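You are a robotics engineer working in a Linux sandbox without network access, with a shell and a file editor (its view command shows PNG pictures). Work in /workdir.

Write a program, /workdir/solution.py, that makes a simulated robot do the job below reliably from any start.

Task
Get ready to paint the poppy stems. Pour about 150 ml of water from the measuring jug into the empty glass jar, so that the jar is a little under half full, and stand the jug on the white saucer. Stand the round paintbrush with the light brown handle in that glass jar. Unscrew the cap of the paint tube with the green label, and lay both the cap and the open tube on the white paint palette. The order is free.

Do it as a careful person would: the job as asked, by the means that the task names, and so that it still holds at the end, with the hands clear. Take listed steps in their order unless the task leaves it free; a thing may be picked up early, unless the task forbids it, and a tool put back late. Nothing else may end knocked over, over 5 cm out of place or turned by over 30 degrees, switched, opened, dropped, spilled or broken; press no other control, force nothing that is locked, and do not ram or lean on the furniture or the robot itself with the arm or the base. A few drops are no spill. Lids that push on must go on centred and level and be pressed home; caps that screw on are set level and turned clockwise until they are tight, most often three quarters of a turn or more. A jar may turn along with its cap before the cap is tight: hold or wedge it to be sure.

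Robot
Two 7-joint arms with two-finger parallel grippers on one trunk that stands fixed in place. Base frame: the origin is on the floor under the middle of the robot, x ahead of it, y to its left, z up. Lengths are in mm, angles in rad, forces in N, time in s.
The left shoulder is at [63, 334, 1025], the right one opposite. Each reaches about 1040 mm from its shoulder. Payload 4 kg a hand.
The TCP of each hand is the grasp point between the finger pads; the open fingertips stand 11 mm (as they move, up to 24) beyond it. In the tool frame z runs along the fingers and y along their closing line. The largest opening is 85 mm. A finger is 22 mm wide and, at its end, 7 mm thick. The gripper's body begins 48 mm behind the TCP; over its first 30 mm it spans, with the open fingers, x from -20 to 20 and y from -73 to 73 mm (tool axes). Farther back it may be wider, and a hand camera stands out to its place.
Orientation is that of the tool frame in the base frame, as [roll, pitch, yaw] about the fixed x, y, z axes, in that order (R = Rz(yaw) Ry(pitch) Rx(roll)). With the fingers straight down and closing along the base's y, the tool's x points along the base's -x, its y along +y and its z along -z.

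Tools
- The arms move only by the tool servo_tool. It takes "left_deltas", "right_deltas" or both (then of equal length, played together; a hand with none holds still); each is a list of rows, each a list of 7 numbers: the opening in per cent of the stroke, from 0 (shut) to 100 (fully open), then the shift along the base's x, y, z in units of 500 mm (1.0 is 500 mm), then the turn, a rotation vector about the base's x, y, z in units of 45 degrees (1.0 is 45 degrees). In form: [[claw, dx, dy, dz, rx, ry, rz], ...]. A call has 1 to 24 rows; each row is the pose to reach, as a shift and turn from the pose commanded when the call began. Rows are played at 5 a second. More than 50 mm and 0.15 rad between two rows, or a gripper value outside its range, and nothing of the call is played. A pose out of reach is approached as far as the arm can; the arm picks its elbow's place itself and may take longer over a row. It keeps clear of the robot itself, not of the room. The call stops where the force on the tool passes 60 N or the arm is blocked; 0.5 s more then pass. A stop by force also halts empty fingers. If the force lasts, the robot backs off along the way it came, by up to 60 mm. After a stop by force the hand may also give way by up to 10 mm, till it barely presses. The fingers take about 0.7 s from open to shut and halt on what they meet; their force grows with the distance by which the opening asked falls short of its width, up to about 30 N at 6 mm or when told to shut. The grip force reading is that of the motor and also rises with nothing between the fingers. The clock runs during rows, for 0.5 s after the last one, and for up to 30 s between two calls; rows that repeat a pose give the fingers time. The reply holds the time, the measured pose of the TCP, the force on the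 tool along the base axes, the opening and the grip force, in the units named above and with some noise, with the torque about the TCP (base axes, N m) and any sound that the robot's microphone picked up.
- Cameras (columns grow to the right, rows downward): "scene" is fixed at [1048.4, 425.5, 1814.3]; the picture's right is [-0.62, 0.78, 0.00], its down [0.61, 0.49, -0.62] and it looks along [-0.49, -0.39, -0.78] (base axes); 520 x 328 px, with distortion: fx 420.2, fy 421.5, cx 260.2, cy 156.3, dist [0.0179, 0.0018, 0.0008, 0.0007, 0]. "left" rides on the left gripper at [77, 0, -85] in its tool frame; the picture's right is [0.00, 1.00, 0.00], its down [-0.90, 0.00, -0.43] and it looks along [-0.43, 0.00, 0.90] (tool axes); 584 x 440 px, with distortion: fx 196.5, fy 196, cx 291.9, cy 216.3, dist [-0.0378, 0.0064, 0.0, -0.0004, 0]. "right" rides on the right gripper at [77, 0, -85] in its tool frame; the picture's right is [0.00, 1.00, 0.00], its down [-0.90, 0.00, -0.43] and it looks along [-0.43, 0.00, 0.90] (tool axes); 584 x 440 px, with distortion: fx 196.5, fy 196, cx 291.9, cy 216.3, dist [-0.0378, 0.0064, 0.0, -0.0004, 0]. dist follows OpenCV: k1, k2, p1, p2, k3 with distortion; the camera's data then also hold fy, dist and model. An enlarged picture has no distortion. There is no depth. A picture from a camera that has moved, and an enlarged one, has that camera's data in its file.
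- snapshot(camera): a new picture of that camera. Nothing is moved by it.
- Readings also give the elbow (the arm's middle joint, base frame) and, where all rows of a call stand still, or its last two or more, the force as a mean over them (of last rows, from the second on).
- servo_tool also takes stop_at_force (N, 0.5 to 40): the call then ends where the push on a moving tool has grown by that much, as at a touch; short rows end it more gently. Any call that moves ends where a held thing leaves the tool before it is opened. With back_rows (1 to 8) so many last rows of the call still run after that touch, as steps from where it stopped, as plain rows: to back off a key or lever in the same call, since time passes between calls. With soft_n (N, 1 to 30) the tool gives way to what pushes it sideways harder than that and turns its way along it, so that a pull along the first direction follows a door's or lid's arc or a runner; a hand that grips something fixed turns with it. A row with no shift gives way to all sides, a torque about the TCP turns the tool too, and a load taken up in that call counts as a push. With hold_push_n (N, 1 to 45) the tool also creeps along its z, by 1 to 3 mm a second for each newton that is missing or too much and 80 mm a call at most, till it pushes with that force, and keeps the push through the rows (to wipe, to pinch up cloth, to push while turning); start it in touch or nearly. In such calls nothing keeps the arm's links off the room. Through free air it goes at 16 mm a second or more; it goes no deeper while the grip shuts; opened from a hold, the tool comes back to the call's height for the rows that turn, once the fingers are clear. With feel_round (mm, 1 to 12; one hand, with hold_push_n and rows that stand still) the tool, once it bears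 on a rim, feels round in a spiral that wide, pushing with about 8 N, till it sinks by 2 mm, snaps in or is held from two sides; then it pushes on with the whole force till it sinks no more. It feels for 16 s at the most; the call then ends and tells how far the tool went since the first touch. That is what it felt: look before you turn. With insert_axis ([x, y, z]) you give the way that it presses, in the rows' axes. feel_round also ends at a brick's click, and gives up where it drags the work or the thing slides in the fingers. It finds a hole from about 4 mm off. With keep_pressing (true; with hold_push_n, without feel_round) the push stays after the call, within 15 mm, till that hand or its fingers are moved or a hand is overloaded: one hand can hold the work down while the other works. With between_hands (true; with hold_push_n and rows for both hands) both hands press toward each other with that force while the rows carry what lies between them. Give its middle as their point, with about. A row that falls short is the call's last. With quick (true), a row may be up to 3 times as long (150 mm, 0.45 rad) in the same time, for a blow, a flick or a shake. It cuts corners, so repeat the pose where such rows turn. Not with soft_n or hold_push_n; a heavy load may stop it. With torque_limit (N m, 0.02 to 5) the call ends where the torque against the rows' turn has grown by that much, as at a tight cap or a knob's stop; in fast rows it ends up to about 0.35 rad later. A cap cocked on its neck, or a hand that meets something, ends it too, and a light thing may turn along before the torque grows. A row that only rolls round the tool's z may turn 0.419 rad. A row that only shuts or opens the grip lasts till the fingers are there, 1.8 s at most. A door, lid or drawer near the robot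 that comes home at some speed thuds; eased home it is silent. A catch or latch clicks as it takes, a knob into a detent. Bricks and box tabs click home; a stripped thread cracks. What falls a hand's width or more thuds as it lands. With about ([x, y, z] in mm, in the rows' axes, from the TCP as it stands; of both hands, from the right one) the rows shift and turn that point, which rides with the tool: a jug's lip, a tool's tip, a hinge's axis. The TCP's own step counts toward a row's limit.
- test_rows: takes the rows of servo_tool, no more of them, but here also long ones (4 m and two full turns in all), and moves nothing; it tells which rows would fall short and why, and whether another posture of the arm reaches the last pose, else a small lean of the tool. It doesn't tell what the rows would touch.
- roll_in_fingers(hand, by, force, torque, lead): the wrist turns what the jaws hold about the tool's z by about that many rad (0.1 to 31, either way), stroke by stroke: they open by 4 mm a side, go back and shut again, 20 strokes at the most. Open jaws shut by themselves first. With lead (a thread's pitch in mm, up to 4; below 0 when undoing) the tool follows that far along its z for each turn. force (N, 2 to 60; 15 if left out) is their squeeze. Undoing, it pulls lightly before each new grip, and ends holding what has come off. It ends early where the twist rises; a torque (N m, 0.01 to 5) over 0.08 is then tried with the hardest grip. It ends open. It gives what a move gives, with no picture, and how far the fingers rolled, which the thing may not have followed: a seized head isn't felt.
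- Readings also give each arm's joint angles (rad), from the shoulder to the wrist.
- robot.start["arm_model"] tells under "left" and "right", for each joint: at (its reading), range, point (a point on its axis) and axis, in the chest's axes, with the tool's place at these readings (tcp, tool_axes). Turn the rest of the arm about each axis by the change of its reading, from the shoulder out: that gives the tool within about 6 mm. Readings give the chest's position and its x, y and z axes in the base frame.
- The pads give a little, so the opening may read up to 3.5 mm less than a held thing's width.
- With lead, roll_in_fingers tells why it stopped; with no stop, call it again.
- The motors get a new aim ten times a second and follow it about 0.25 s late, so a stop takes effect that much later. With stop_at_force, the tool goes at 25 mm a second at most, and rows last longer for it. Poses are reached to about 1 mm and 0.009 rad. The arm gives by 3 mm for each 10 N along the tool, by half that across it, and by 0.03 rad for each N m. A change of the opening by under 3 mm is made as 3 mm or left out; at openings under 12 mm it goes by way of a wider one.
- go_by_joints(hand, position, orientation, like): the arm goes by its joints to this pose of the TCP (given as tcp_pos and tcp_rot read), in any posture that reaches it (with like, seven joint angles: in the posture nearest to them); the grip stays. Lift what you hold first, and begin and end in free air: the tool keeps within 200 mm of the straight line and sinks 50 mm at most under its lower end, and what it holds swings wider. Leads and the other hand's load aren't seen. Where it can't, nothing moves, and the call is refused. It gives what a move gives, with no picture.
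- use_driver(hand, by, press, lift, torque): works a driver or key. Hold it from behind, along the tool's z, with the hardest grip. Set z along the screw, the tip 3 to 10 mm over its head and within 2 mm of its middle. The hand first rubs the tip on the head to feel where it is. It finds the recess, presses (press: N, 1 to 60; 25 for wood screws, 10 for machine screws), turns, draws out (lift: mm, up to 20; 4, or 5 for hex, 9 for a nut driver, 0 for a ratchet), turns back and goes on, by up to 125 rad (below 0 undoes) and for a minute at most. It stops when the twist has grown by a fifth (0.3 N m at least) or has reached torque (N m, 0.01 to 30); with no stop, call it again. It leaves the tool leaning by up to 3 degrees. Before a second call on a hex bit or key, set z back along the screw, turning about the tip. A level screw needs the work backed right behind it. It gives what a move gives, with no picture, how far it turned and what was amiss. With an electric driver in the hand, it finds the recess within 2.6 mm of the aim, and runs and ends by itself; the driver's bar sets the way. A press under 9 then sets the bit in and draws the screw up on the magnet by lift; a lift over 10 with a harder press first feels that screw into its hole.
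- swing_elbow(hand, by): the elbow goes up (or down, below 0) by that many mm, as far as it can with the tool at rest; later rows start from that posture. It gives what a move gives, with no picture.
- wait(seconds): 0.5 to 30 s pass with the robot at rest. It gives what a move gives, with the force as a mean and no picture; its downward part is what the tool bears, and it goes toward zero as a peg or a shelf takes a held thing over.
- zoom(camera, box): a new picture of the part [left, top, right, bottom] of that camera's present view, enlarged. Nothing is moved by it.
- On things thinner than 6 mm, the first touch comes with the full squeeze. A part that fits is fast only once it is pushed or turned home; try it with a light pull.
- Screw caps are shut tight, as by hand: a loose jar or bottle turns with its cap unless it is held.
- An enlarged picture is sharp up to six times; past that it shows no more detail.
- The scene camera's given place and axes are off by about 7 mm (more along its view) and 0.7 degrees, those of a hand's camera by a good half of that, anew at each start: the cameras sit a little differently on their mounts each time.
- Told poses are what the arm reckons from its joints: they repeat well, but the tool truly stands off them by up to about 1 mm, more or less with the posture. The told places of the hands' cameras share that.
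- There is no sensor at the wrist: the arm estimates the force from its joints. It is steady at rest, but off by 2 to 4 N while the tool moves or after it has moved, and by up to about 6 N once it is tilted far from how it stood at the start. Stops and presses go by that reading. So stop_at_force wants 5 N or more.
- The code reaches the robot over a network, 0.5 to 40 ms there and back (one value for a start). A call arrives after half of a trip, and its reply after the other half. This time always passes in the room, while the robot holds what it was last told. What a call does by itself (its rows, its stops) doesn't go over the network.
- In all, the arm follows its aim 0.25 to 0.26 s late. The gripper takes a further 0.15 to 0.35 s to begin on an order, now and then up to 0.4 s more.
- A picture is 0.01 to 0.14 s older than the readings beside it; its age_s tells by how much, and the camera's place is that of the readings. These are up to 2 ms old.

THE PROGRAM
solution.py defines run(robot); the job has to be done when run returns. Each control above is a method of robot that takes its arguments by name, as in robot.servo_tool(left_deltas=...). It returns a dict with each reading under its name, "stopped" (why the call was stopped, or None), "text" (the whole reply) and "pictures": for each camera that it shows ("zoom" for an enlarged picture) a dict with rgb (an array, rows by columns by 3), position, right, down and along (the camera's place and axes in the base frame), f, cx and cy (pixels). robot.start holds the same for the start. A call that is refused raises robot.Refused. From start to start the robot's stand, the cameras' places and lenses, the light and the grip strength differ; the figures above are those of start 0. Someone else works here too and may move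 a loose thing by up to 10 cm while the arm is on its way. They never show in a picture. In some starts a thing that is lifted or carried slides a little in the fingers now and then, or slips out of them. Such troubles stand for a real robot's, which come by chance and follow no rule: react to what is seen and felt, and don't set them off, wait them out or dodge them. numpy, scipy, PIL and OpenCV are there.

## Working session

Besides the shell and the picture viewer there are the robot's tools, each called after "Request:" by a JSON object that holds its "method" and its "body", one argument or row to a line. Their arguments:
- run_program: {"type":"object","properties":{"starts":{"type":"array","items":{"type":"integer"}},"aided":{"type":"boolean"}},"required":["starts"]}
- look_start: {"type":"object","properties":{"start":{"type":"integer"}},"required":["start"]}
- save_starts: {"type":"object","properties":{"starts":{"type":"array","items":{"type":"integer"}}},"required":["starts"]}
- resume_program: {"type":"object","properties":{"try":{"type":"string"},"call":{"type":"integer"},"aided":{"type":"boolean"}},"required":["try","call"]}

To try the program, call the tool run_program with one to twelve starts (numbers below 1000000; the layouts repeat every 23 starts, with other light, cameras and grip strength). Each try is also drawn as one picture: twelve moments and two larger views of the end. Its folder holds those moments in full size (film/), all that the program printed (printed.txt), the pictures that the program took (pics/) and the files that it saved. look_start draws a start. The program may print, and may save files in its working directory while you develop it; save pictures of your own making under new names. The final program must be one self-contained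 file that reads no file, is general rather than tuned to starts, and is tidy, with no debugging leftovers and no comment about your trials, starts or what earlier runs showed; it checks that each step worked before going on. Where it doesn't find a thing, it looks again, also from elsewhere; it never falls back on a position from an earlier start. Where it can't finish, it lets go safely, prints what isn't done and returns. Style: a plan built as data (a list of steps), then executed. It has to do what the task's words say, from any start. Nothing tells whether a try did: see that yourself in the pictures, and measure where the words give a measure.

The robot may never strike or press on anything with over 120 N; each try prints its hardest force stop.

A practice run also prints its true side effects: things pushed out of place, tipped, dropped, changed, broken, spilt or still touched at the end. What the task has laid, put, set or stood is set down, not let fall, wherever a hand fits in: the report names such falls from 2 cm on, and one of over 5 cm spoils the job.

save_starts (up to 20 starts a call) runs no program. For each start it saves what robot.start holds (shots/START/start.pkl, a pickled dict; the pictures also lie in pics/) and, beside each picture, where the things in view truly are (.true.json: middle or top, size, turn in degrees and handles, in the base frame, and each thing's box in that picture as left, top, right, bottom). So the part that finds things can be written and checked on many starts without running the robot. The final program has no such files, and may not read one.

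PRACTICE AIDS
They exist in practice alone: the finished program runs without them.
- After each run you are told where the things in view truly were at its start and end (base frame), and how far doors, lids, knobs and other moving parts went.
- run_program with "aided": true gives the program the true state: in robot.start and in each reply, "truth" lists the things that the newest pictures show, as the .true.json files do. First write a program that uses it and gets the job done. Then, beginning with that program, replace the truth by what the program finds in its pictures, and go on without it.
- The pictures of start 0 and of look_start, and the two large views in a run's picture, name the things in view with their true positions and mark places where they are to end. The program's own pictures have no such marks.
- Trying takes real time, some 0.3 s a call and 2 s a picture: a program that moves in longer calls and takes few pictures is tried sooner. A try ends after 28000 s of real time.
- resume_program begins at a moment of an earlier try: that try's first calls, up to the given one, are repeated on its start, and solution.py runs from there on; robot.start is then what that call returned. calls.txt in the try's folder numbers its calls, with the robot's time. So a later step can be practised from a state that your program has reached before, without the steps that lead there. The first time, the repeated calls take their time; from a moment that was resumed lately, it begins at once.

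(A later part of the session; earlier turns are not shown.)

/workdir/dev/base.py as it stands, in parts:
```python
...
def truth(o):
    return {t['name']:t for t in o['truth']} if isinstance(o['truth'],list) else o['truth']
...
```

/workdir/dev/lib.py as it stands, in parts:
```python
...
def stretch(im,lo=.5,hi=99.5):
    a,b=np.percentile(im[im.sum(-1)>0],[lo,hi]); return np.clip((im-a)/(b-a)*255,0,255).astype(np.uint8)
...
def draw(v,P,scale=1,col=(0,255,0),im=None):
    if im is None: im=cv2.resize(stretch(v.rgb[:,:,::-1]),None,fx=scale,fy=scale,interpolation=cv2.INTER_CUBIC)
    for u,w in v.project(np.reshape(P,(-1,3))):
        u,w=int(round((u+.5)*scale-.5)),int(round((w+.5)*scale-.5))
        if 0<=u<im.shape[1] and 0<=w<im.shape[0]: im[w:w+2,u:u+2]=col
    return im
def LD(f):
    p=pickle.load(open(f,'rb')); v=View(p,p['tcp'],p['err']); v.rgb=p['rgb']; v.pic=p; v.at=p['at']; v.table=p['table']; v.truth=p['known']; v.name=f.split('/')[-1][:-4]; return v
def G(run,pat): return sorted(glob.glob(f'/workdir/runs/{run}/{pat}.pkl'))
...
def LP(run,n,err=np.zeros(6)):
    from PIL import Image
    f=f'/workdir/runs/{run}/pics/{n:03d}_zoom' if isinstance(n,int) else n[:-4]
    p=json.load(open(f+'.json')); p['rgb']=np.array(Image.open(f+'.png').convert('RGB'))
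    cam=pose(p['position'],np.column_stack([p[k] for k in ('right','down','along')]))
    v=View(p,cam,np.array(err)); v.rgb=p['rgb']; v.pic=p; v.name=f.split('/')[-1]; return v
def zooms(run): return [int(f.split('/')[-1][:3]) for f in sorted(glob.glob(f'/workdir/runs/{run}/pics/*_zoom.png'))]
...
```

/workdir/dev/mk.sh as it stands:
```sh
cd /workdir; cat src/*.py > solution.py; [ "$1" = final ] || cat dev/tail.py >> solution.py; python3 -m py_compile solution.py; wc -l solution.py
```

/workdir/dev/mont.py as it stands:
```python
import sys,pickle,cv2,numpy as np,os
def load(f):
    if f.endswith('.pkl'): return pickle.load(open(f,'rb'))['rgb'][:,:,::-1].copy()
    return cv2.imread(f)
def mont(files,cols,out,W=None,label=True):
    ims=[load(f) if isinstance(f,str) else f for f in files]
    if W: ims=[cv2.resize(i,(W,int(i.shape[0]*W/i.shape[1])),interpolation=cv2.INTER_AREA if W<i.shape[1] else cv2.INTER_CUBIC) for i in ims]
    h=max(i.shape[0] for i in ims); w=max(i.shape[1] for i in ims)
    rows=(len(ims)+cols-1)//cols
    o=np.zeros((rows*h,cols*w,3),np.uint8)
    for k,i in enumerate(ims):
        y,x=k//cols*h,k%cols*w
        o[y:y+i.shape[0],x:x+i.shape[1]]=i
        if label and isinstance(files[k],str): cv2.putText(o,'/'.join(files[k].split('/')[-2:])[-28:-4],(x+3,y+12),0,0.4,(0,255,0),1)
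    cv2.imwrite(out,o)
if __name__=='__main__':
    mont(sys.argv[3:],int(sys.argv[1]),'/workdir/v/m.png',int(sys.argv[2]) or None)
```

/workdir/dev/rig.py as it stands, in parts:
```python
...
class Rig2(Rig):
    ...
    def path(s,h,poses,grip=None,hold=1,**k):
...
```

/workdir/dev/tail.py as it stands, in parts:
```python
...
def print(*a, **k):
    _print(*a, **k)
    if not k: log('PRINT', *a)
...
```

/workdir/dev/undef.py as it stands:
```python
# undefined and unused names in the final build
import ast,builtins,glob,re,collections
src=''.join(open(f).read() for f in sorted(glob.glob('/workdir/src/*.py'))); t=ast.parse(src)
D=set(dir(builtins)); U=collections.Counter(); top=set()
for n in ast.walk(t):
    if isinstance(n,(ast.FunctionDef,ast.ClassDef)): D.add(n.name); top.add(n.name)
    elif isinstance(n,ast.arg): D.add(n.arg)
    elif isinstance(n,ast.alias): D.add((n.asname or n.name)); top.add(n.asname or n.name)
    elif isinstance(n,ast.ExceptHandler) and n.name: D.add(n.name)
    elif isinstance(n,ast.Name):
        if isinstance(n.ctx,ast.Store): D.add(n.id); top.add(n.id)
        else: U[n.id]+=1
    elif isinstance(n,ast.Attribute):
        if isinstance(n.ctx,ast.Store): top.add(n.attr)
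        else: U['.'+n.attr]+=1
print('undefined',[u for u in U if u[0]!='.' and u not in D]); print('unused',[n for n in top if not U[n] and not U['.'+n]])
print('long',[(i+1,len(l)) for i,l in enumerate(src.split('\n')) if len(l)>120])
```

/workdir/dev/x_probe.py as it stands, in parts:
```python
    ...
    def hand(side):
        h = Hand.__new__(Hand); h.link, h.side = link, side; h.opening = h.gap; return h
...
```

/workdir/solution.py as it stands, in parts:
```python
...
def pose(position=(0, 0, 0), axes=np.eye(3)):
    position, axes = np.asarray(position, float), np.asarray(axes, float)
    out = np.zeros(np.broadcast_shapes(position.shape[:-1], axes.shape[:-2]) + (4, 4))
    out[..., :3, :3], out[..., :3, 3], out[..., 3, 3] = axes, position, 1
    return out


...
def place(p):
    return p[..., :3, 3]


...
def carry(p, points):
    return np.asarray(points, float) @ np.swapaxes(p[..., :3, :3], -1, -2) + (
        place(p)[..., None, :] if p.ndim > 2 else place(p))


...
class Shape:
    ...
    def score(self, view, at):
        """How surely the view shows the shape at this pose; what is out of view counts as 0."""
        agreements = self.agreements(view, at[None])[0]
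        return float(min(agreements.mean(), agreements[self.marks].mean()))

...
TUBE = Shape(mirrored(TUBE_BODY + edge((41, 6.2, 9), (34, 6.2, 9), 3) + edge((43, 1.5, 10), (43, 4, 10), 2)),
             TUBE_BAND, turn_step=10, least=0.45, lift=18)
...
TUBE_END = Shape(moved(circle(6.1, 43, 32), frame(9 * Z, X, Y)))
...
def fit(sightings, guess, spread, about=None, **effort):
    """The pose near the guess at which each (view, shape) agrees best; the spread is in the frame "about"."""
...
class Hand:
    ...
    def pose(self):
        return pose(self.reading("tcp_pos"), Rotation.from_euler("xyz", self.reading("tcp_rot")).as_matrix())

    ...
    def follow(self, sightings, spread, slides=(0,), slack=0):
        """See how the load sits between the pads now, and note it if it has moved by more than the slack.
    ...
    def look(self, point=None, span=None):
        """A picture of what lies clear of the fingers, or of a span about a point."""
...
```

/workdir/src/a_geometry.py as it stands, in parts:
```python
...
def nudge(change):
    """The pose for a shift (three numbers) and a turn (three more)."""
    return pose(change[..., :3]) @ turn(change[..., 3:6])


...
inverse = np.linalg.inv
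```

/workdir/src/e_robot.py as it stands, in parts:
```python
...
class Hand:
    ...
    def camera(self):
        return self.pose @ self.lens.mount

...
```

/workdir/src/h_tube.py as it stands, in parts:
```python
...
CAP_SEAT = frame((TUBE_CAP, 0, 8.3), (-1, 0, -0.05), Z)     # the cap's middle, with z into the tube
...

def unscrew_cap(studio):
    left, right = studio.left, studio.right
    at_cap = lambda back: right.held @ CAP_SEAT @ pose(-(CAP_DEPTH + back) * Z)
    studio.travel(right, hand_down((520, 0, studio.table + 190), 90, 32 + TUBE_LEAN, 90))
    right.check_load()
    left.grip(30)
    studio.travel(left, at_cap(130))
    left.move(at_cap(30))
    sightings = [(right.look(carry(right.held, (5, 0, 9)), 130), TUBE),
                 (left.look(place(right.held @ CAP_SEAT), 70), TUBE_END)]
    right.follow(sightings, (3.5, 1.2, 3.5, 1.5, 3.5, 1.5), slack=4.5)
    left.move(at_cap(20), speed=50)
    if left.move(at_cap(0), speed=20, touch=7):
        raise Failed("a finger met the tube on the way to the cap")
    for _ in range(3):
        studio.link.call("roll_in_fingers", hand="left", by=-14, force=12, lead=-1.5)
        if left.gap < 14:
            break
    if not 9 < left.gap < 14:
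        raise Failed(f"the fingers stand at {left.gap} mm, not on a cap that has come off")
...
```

View /workdir/v/m.png

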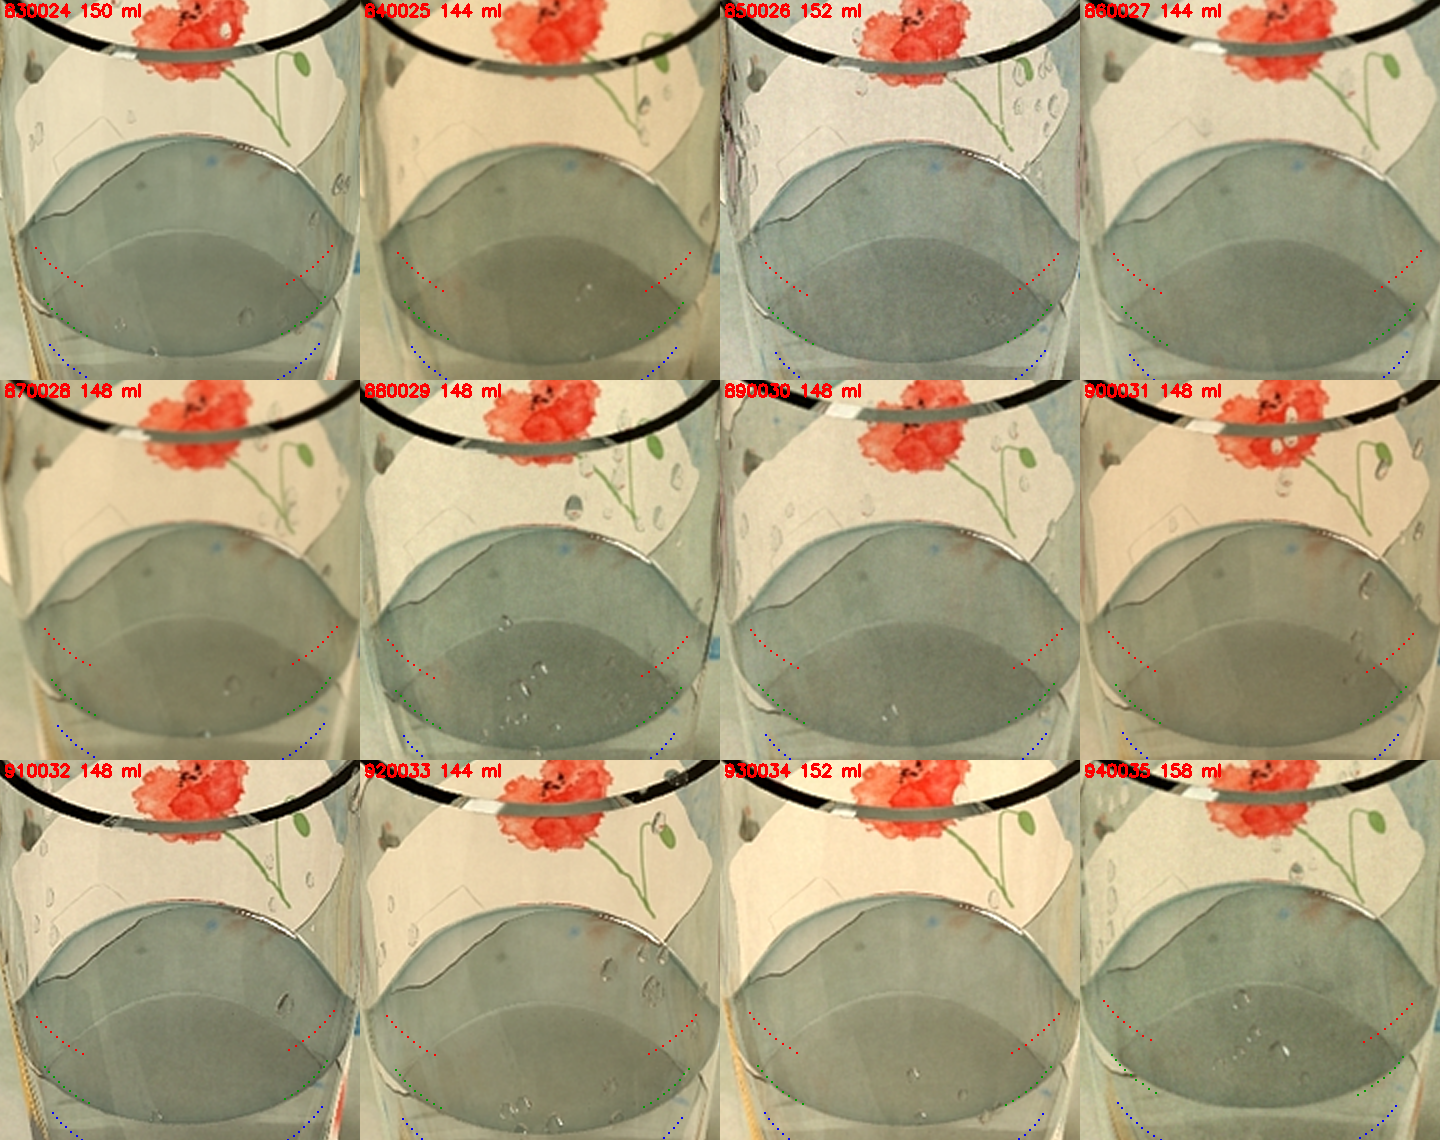

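View /workdir/v/m2.png

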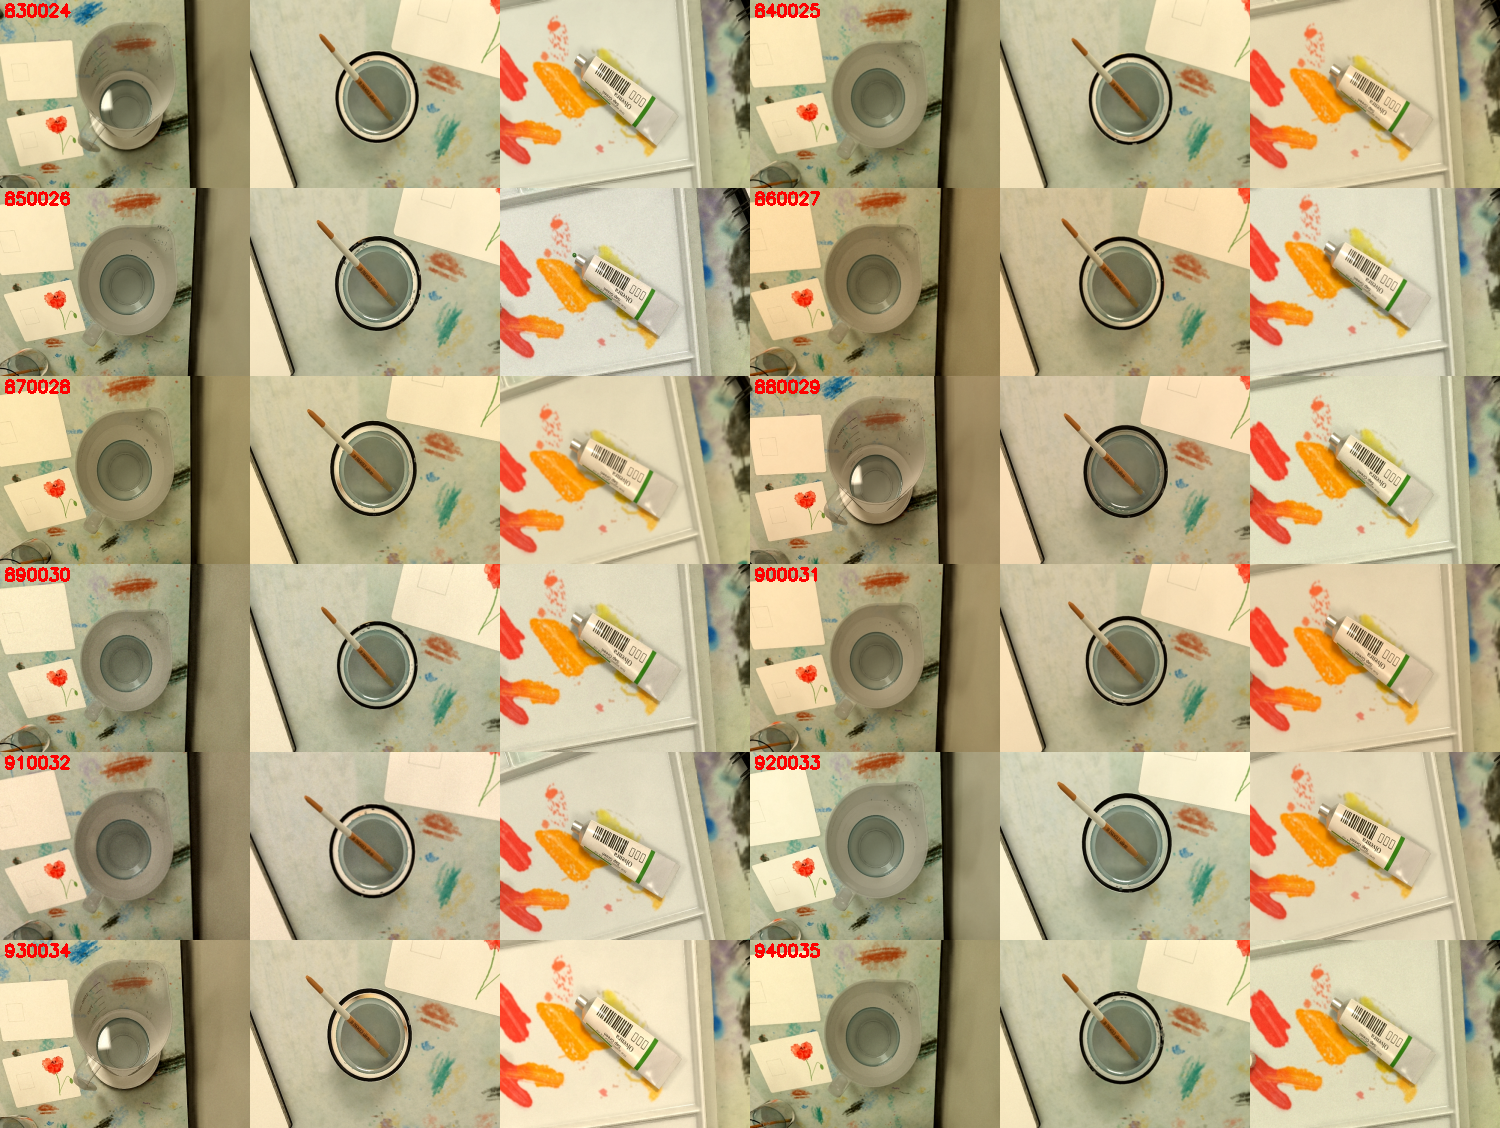

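```bash
cd /workdir && cat dev/vol.py | head -40; python3 - <<'E'
import sys; sys.path.insert(0,'dev')
from lib import *
v=LD(G('089_start7','005*')[0])
for n in ('glass jar','measuring jug','saucer'): print(v.truth.get(n))
r='092_start850026'; V=[LP(r,n) for n in zooms(r)]
tube=[v for v in V if 850<v.focal<1000 and v.camera[1,3]>150][-1]; cap=[v for v in V if v.focal>1050 and v.camera[1,3]>250][-1]
cv2.imwrite('v/m.png',np.hstack([stretch(x.rgb[:,:,::-1]) for x in (tube,cap)]))
E
grep -h "level" runs/054_start*/log.txt | head -12
```

```text
def jug_r(h): return 47.6+0.0615*h
def jug_volume(h):
    z=np.linspace(2.5,h,50); return np.trapezoid(np.pi*jug_r(z)**2,z)/1000
def retained(tilt,lip=69.):
    t=np.radians(tilt); z=np.linspace(2.5,145,200); r=jug_r(z)
    edge=np.clip((lip-(145-z)/np.tan(t))/r,-1,1)
    return np.trapezoid(r*r*(np.arccos(edge)-edge*np.sqrt(1-edge**2)),z)/1000
{'name': 'glass jar', 'centre': [590.0, -210.0, 802.0], 'size': [76.0, 76.0, 105.0], 'yaw': -90.0, 'tilt': 0, 'foot_top_z': [750.0, 855.0]}
{'name': 'measuring jug', 'centre': [530.0, -345.0, 822.0], 'size': [173.0, 120.0, 145.0], 'yaw': -90.0, 'tilt': 0, 'foot_top_z': [750.0, 895.0], 'handles': [[530.0, -425.0, 830.0]]}
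{'name': 'saucer', 'centre': [730.0, -460.0, 760.0], 'size': [150.0, 148.0, 20.0], 'yaw': -90.0, 'tilt': 0, 'foot_top_z': [750.0, 770.0]}
  level 019_pour_l None 0.0
  level 022_pour_l 8.0 19.24
  level 025_pour_l 17.5 55.8
  level 028_pour_l 30.0 103.91
  level 031_pour_l 41.5 148.17
  level 019_pour_l None 0.0
  level 022_pour_l 6.5 13.47
  level 025_pour_l 18.5 59.65
  level 028_pour_l 31.0 107.76
  level 031_pour_l 41.0 146.24
  level 019_pour_l None 0.0
  level 022_pour_l 6.0 11.55
```

View /workdir/v/m.png

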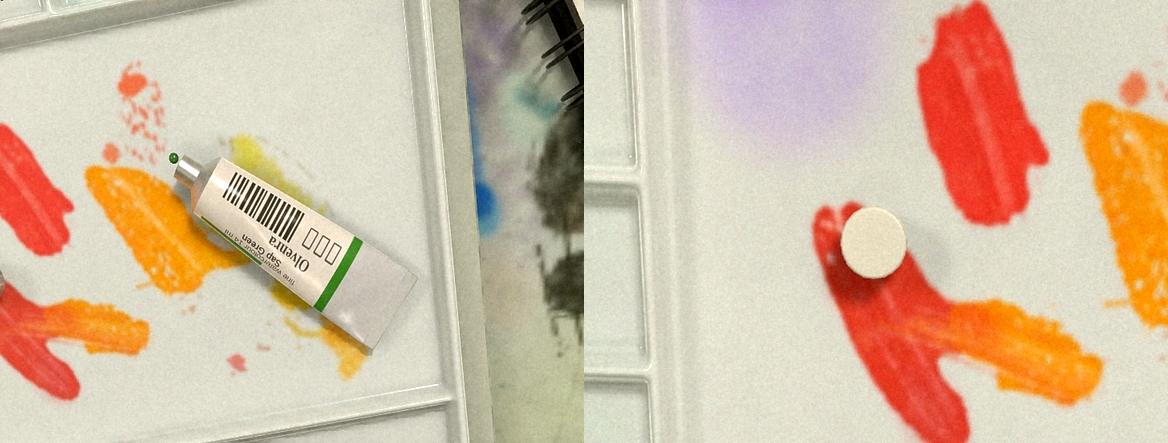

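```bash
cd /workdir && cat src/*.py | cmp - dev/final_v4.py && bash dev/mk.sh
```

```text
1539 solution.py
```

Request:
{"method": "run_program", "body": {
  "starts": [820023],
  "aided": true
}}

```text
start 820023: the program ran to its end; ended at 763 s after 316 calls; force stops 0; side effects: none; picture: runs/093_start820023/film.png
truly, at the start (base frame, mm): measuring jug middle [530.0, -345.0, 822.0], turned -90.0 degrees; glass jar middle [590.0, -210.0, 802.0], turned -90.0 degrees; saucer middle [730.0, -460.0, 760.0], turned -90.0 degrees; round paintbrush middle [528.0, -76.0, 769.0], turned 168.0 degrees; sap green paint tube middle [461.0, -193.0, 757.0], turned 1.0 degrees; paint palette middle [467.0, 316.0, 765.0], turned -84.0 degrees; poppy page middle [539.0, 19.0, 765.0], turned to -0.0 degrees (shut 0.0, open 160.0); sketchbook middle [533.0, 30.0, 761.0], turned -61.0 degrees; violet paint tube middle [712.0, 125.0, 760.0], turned 6.0 degrees; terracotta water pot middle [695.0, 230.0, 795.0], turned -90.0 degrees; mauve paint tube middle [748.0, 105.0, 767.0], turned -51.0 degrees; cobalt blue paint tube middle [739.0, 128.0, 765.0], turned -41.0 degrees; orange paint tube middle [737.0, 55.0, 754.0], turned -82.0 degrees; tube cap middle [754.0, 83.0, 760.0], turned 97.0 degrees; lemon yellow paint tube middle [752.0, 44.0, 757.0], turned -80.0 degrees; wooden paint box middle [749.0, 124.0, 765.0], turned -84.0 degrees
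truly, at the end (base frame, mm): measuring jug middle [720.0, -449.0, 834.0], turned 135.0 degrees; glass jar middle [590.0, -210.0, 802.0], turned -90.0 degrees; saucer middle [730.0, -460.0, 760.0], turned -91.0 degrees; round paintbrush middle [594.0, -201.0, 825.0], turned -32.0 degrees; sap green paint tube middle [524.0, 256.0, 768.0], turned -39.0 degrees; paint palette middle [467.0, 316.0, 765.0], turned -84.0 degrees; tube cap middle [521.0, 353.0, 766.0], turned 90.0 degrees; palette lid middle [466.0, 312.0, 754.0], turned -84.0 degrees; pencil sketch middle [514.0, 591.0, 750.0], its own corners [[397.0, 730.0, 751.0], [422.0, 434.0, 750.0], [631.0, 452.0, 750.0], [606.0, 748.0, 750.0]], 100% lying open; poppy study card middle [700.0, -280.0, 750.0], turned -86.0 degrees
truly, parts that move: poppy page turns from 0 (shut) to 160 (open) degrees: -0 at the start, -0 to -0 on the way, -0 at the end; brass hook turns from 0 (shut) to 80 (open) degrees: 80 at the start, 80 to 80 on the way, 80 at the end; bamboo slats turns from 62 (shut) to 0 (open) degrees: 62.3 at the start, 62.3 to 62.3 on the way, 62.3 at the end; bamboo slats turns from 30 (shut) to 0 (open) degrees: 2.3 at the start, 2.3 to 2.3 on the way, 2.3 at the end; bamboo slats turns from 115 (shut) to 0 (open) degrees: 115.5 at the start, 115.5 to 115.5 on the way, 115.5 at the end; bamboo slats turns from 30 (shut) to 0 (open) degrees: -0 at the start, -0 to -0 on the way, -0 at the end; bamboo slats turns from 30 (shut) to 0 (open) degrees: 0 at the start, 0 to 0 on the way, 0 at the end; bamboo slats turns from 115 (shut) to 0 (open) degrees: 115.5 at the start, 115.5 to 115.5 on the way, 115.5 at the end
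unscrew_cap: the paint tube is not seen in the fingers
unscrew_cap: the paint tube is not seen in the fingers
unscrew_cap: the paint tube is not seen in the fingers
All done.
```

```bash
cd /workdir && cp dev/final_v4.py solution.py; grep -E "follow.*unscrew|PRINT|pinch" runs/093_start820023/log.txt; cat > dev/g4.py <<'E'
import sys; sys.path.insert(0,'dev')
from lib import *
def analyse(fr):
    import os
    d=os.path.dirname(fr); n=int(os.path.basename(fr)[:3]); fl=glob.glob(f'{d}/{n+1:03d}_unscrew_cap_l.pkl')
    if not fl: return None
    r,l=LD(fr),LD(fl[0]); tp,hold,gap=r.pic['hands']['right']
    S=[(r,TUBE),(l,TUBE_END)]
    found=fit(S,tp@hold,(3.5,1.2,3.5,1.5,3.5,1.5),tp@pose(12*Z))
    return r,l,tp@hold,found,[sh.score(v,found) for v,sh in S],[sh.score(v,tp@hold) for v,sh in S]
if __name__=='__main__':
    rows=[]
    for fr in G('093_start820023','*unscrew_cap_r'):
        r,l,held,found,s,s0=analyse(fr); print(r.name,np.array(s),np.array(s0),place(found)-place(held))
        rows.append(np.hstack([draw(r,carry(found,TUBE.points)),draw(l,carry(found,TUBE_END.points))]))
    cv2.imwrite('v/m.png',cv2.resize(np.vstack([np.hstack(rows[:2]),np.hstack(rows[2:4])]),None,fx=.68,fy=.68,interpolation=cv2.INTER_AREA))
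E
python3 dev/g4.py
```

```text
  pinch 1.5 20.4 0.0
  pinch 1.9 20.0 0.2
  pinch 2.3 20.0 0.3
  pinch 2.7 20.0 1.1
  pinch 3.0 20.4 0.1
  pinch 3.0 19.6 4.3
  follow 038_unscrew_cap_r [0.27, 0.03] [0.27, 0.03] tcp [9.0, -0.0, 28.0] err [ 0.2 -0.6  2.2] was [ 0.2 -0.6  2.2] tilt 31.8/55
PRINT unscrew_cap: the paint tube is not seen in the fingers
  pinch 1.5 19.6 2.7
  pinch 1.9 19.6 3.8
  pinch 2.3 19.6 4.2
  follow 042_unscrew_cap_r [0.34, -0.01] [0.34, -0.01] tcp [9.0, -0.0, 26.0] err [ 0.9 -0.6  2.1] was [ 0.9 -0.6  2.1] tilt 32.2/55
PRINT unscrew_cap: the paint tube is not seen in the fingers
  pinch 1.5 20.0 0.5
  pinch 1.9 20.0 3.3
  pinch 2.3 19.6 3.8
  pinch 2.7 19.6 3.8
  pinch 3.0 20.0 0.0
  pinch 3.0 19.6 4.3
  follow 046_unscrew_cap_r [0.35, 0.05] [0.35, 0.05] tcp [9.0, -0.0, 27.0] err [ 0.8 -0.8  1.6] was [ 0.8 -0.8  1.6] tilt 32.4/55
PRINT unscrew_cap: the paint tube is not seen in the fingers
  pinch 1.5 20.0 3.3
  pinch 1.9 20.0 4.5
  follow 050_unscrew_cap_r [0.42, 0.07] [0.42, 0.07] tcp [9.0, -0.0, 26.0] err [ 0.7 -0.4  1.9] was [ 0.7 -0.4  1.9] tilt 32.1/55
PRINT All done.
038_unscrew_cap_r [0.65 0.12] [0.27 0.03] [ 1.43  0.02 -0.24]
042_unscrew_cap_r [0.66 0.09] [ 0.34 -0.01] [ 1.36 -0.13 -1.34]
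046_unscrew_cap_r [0.66 0.12] [0.35 0.05] [1.53 0.28 0.22]
050_unscrew_cap_r [0.42 0.59] [0.42 0.07] [ 0.66  0.36 -2.27]
```

View /workdir/v/m.png

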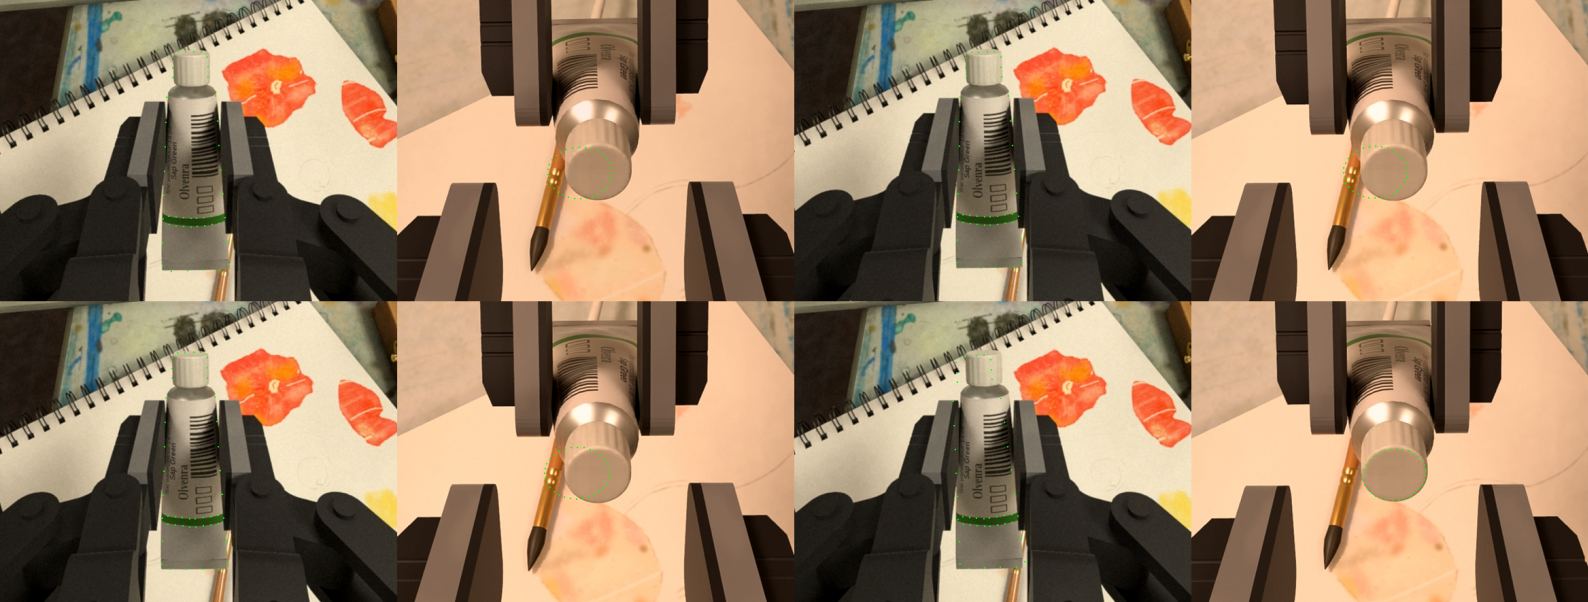

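```bash
cd /workdir && cat > dev/g5.py <<'E'
import sys,os; sys.path.insert(0,'dev')
from lib import *
from multiprocessing import Pool
def job(fr):
    d=os.path.dirname(fr); n=int(os.path.basename(fr)[:3]); fl=glob.glob(f'{d}/{n+1:03d}_unscrew_cap_l.pkl')
    if not fl: return None
    try: r,l=LD(fr),LD(fl[0]); tp,hold,gap=r.pic['hands']['right']
    except Exception: return None
    if hold is None or abs(l.focal-1177)>60: return None
    held=tp@hold; t=r.truth.get('sap green paint tube'); out=[]
    aside=place(inverse(held)@fit([(l,TUBE_END)],held,(1,3.5,3.5,0,0,0)))[1]
    for k in (0,1):
        if k: l.camera=pose(-aside*held[:3,1])@l.camera
        S=[(r,TUBE),(l,TUBE_END)]
        found=fit(S,held,(3.5,1.2,3.5,1.5,3.5,1.5),tp@pose(12*Z))
        pts=np.vstack([TUBE.points,TUBE_END.points]); shift=np.linalg.norm(carry(found,pts)-carry(held,pts),axis=1).mean()
        out+=[*[sh.score(v,found) for v,sh in S],shift,np.linalg.norm(carry(found,(0,0,7.3))-t['centre']) if t else np.nan]
    return fr[14:],[aside,*out,np.linalg.norm(carry(held,(0,0,7.3))-t['centre']) if t else np.nan]
fs=[f for d in sorted(glob.glob('runs/0[4-9]*')) for f in G(d[5:],'*unscrew_cap_r')]
with Pool(2) as P: R=[r for r in P.map(job,fs) if r]
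A=np.array([r[1] for r in R]); print(len(A)); print('aside | old: sR sL shift err | new: sR sL shift err | held err')
for q in (0,2,10,50,90,98,100): print(q,np.nanpercentile(A,q,axis=0))
for n,a in R:
    if min(a[1],a[2],a[5],a[6])<0.33 or max(a[3],a[7])>4: print(n,np.array(a))
E
python3 dev/g5.py
```

```text
83
aside | old: sR sL shift err | new: sR sL shift err | held err
0 [-2.33  0.42  0.09  1.15  0.39  0.51  0.55  0.89  0.45  0.48]
2 [-2.11  0.46  0.12  1.22  0.69  0.52  0.56  1.    0.56  0.84]
10 [-0.48  0.49  0.58  1.6   1.69  0.58  0.59  1.31  1.54  1.23]
50 [0.87 0.58 0.65 2.18 2.56 0.66 0.64 1.97 2.69 2.02]
90 [2.55 0.68 0.68 3.41 3.93 0.7  0.68 2.64 3.82 2.78]
98 [3.6  0.73 0.69 3.95 4.77 0.73 0.69 3.82 4.77 3.1 ]
100 [3.66 0.75 0.76 4.3  5.02 0.75 0.75 4.48 5.3  4.06]
043_start50/036_unscrew_cap_r.pkl [0.27 0.62 0.62 4.3  4.87 0.64 0.62 4.48 5.06 0.96]
093_start820023/038_unscrew_cap_r.pkl [3.13 0.65 0.12 2.32 2.69 0.6  0.59 2.5  2.35 2.27]
093_start820023/042_unscrew_cap_r.pkl [3.59 0.66 0.09 2.39 2.34 0.66 0.59 2.72 2.23 2.37]
093_start820023/046_unscrew_cap_r.pkl [3.61 0.66 0.12 2.1  2.92 0.61 0.63 2.54 2.49 1.91]
```

```bash
cd /workdir && cat > dev/g6.py <<'E'
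import sys,os; sys.path.insert(0,'dev')
from lib import *
from multiprocessing import Pool
def job(a):
    i,fr=a
    d=os.path.dirname(fr); n=int(os.path.basename(fr)[:3]); fl=glob.glob(f'{d}/{n+1:03d}_unscrew_cap_l.pkl')
    if not fl: return None
    r,l=LD(fr),LD(fl[0]); tp,hold,gap=r.pic['hands']['right']
    if hold is None or abs(l.focal-1177)>60: return None
    true=tp@hold; g=np.random.default_rng(i); ab=tp@pose(12*Z)
    held=ab@nudge(np.array([g.normal(0,3),0,g.normal(0,3),0,g.normal(0,5),0]))@inverse(ab)@true
    cam=l.camera.copy(); out=[np.linalg.norm(place(held@CAP_SEAT)-place(true@CAP_SEAT))]
    for sp in (None,(1,3.5,3.5,0,0,0),(2,3.5,5,0,0,0),(3.5,3.5,6,0,0,0)):
        l.camera=cam
        if sp: l.camera=pose(-place(inverse(held)@fit([(l,TUBE_END)],held,sp))[1]*held[:3,1])@cam
        S=[(r,TUBE),(l,TUBE_END)]; found=fit(S,held,(3.5,1.2,3.5,1.5,3.5,1.5),ab)
        ok=all(sh.score(v,found)>=sh.least/2 for v,sh in S); e=np.linalg.norm(place(found@CAP_SEAT)-place(true@CAP_SEAT))
        out.append(0 if not ok else 1 if e<6 else 2)
    return out
fs=[f for d in sorted(glob.glob('runs/0[4-9]*')) for f in G(d[5:],'*unscrew_cap_r')]
with Pool(2) as P: A=np.array([r for r in P.map(job,list(enumerate(fs*2))) if r])
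print(len(A),np.percentile(A[:,0],[10,50,90]))
for k in range(1,5): print(k,'unseen/right/wrong',[(A[:,k]==j).sum() for j in range(3)])
E
python3 dev/g6.py
```

```text
166 [1.87 4.2  7.72]
1 unseen/right/wrong [np.int64(11), np.int64(148), np.int64(7)]
2 unseen/right/wrong [np.int64(6), np.int64(156), np.int64(4)]
3 unseen/right/wrong [np.int64(6), np.int64(158), np.int64(2)]
4 unseen/right/wrong [np.int64(4), np.int64(157), np.int64(5)]
```

```bash
cd /workdir && python3 - <<'E'
def sub(f,a,b):
    s=open(f).read(); assert s.count(a)==1,(f,a); open(f,'w').write(s.replace(a,b))
sub('src/h_tube.py','''    sightings = [(right.look(carry(right.held, (5, 0, 9)), 130), TUBE),
                 (left.look(place(right.held @ CAP_SEAT), 70), TUBE_END)]
    right.follow(sightings, (3.5, 1.2, 3.5, 1.5, 3.5, 1.5), slack=4.5)
''','''    follow_tube(right, left)
''')
sub('src/h_tube.py','''def unscrew_cap(studio):
''','''def follow_tube(hand, eye):
    """See how the tube sits in the fingers. The pads centre it, so a sideways offset is the eye's own error."""
    tube = hand.held
    top, end = hand.look(carry(tube, (5, 0, 9)), 130), eye.look(place(tube @ CAP_SEAT), 70)
    aside = place(inverse(tube) @ fit([(end, TUBE_END)], tube, (2, 3.5, 5, 0, 0, 0)))[1]
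    end.camera = pose(-aside * tube[:3, 1]) @ end.camera
    hand.follow([(top, TUBE), (end, TUBE_END)], (3.5, 1.2, 3.5, 1.5, 3.5, 1.5), slack=4.5)


def unscrew_cap(studio):
''')
E
python3 dev/undef.py; bash dev/mk.sh final; cp solution.py dev/final_v5.py; diff dev/final_v4.py solution.py; grep -nE "open\(|truth|pickle|import os|sleep" solution.py
```

```text
undefined []
unused ['run', '_', '__init__']
long []
1437 solution.py
1158a1159,1167
> def follow_tube(hand, eye):
>     """See how the tube sits in the fingers. The pads centre it, so a sideways offset is the eye's own error."""
>     tube = hand.held
>     top, end = hand.look(carry(tube, (5, 0, 9)), 130), eye.look(place(tube @ CAP_SEAT), 70)
>     aside = place(inverse(tube) @ fit([(end, TUBE_END)], tube, (2, 3.5, 5, 0, 0, 0)))[1]
>     end.camera = pose(-aside * tube[:3, 1]) @ end.camera
>     hand.follow([(top, TUBE), (end, TUBE_END)], (3.5, 1.2, 3.5, 1.5, 3.5, 1.5), slack=4.5)
> 
> 
1167,1169c1176
<     sightings = [(right.look(carry(right.held, (5, 0, 9)), 130), TUBE),
<                  (left.look(place(right.held @ CAP_SEAT), 70), TUBE_END)]
<     right.follow(sightings, (3.5, 1.2, 3.5, 1.5, 3.5, 1.5), slack=4.5)
---
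>     follow_tube(right, left)
```

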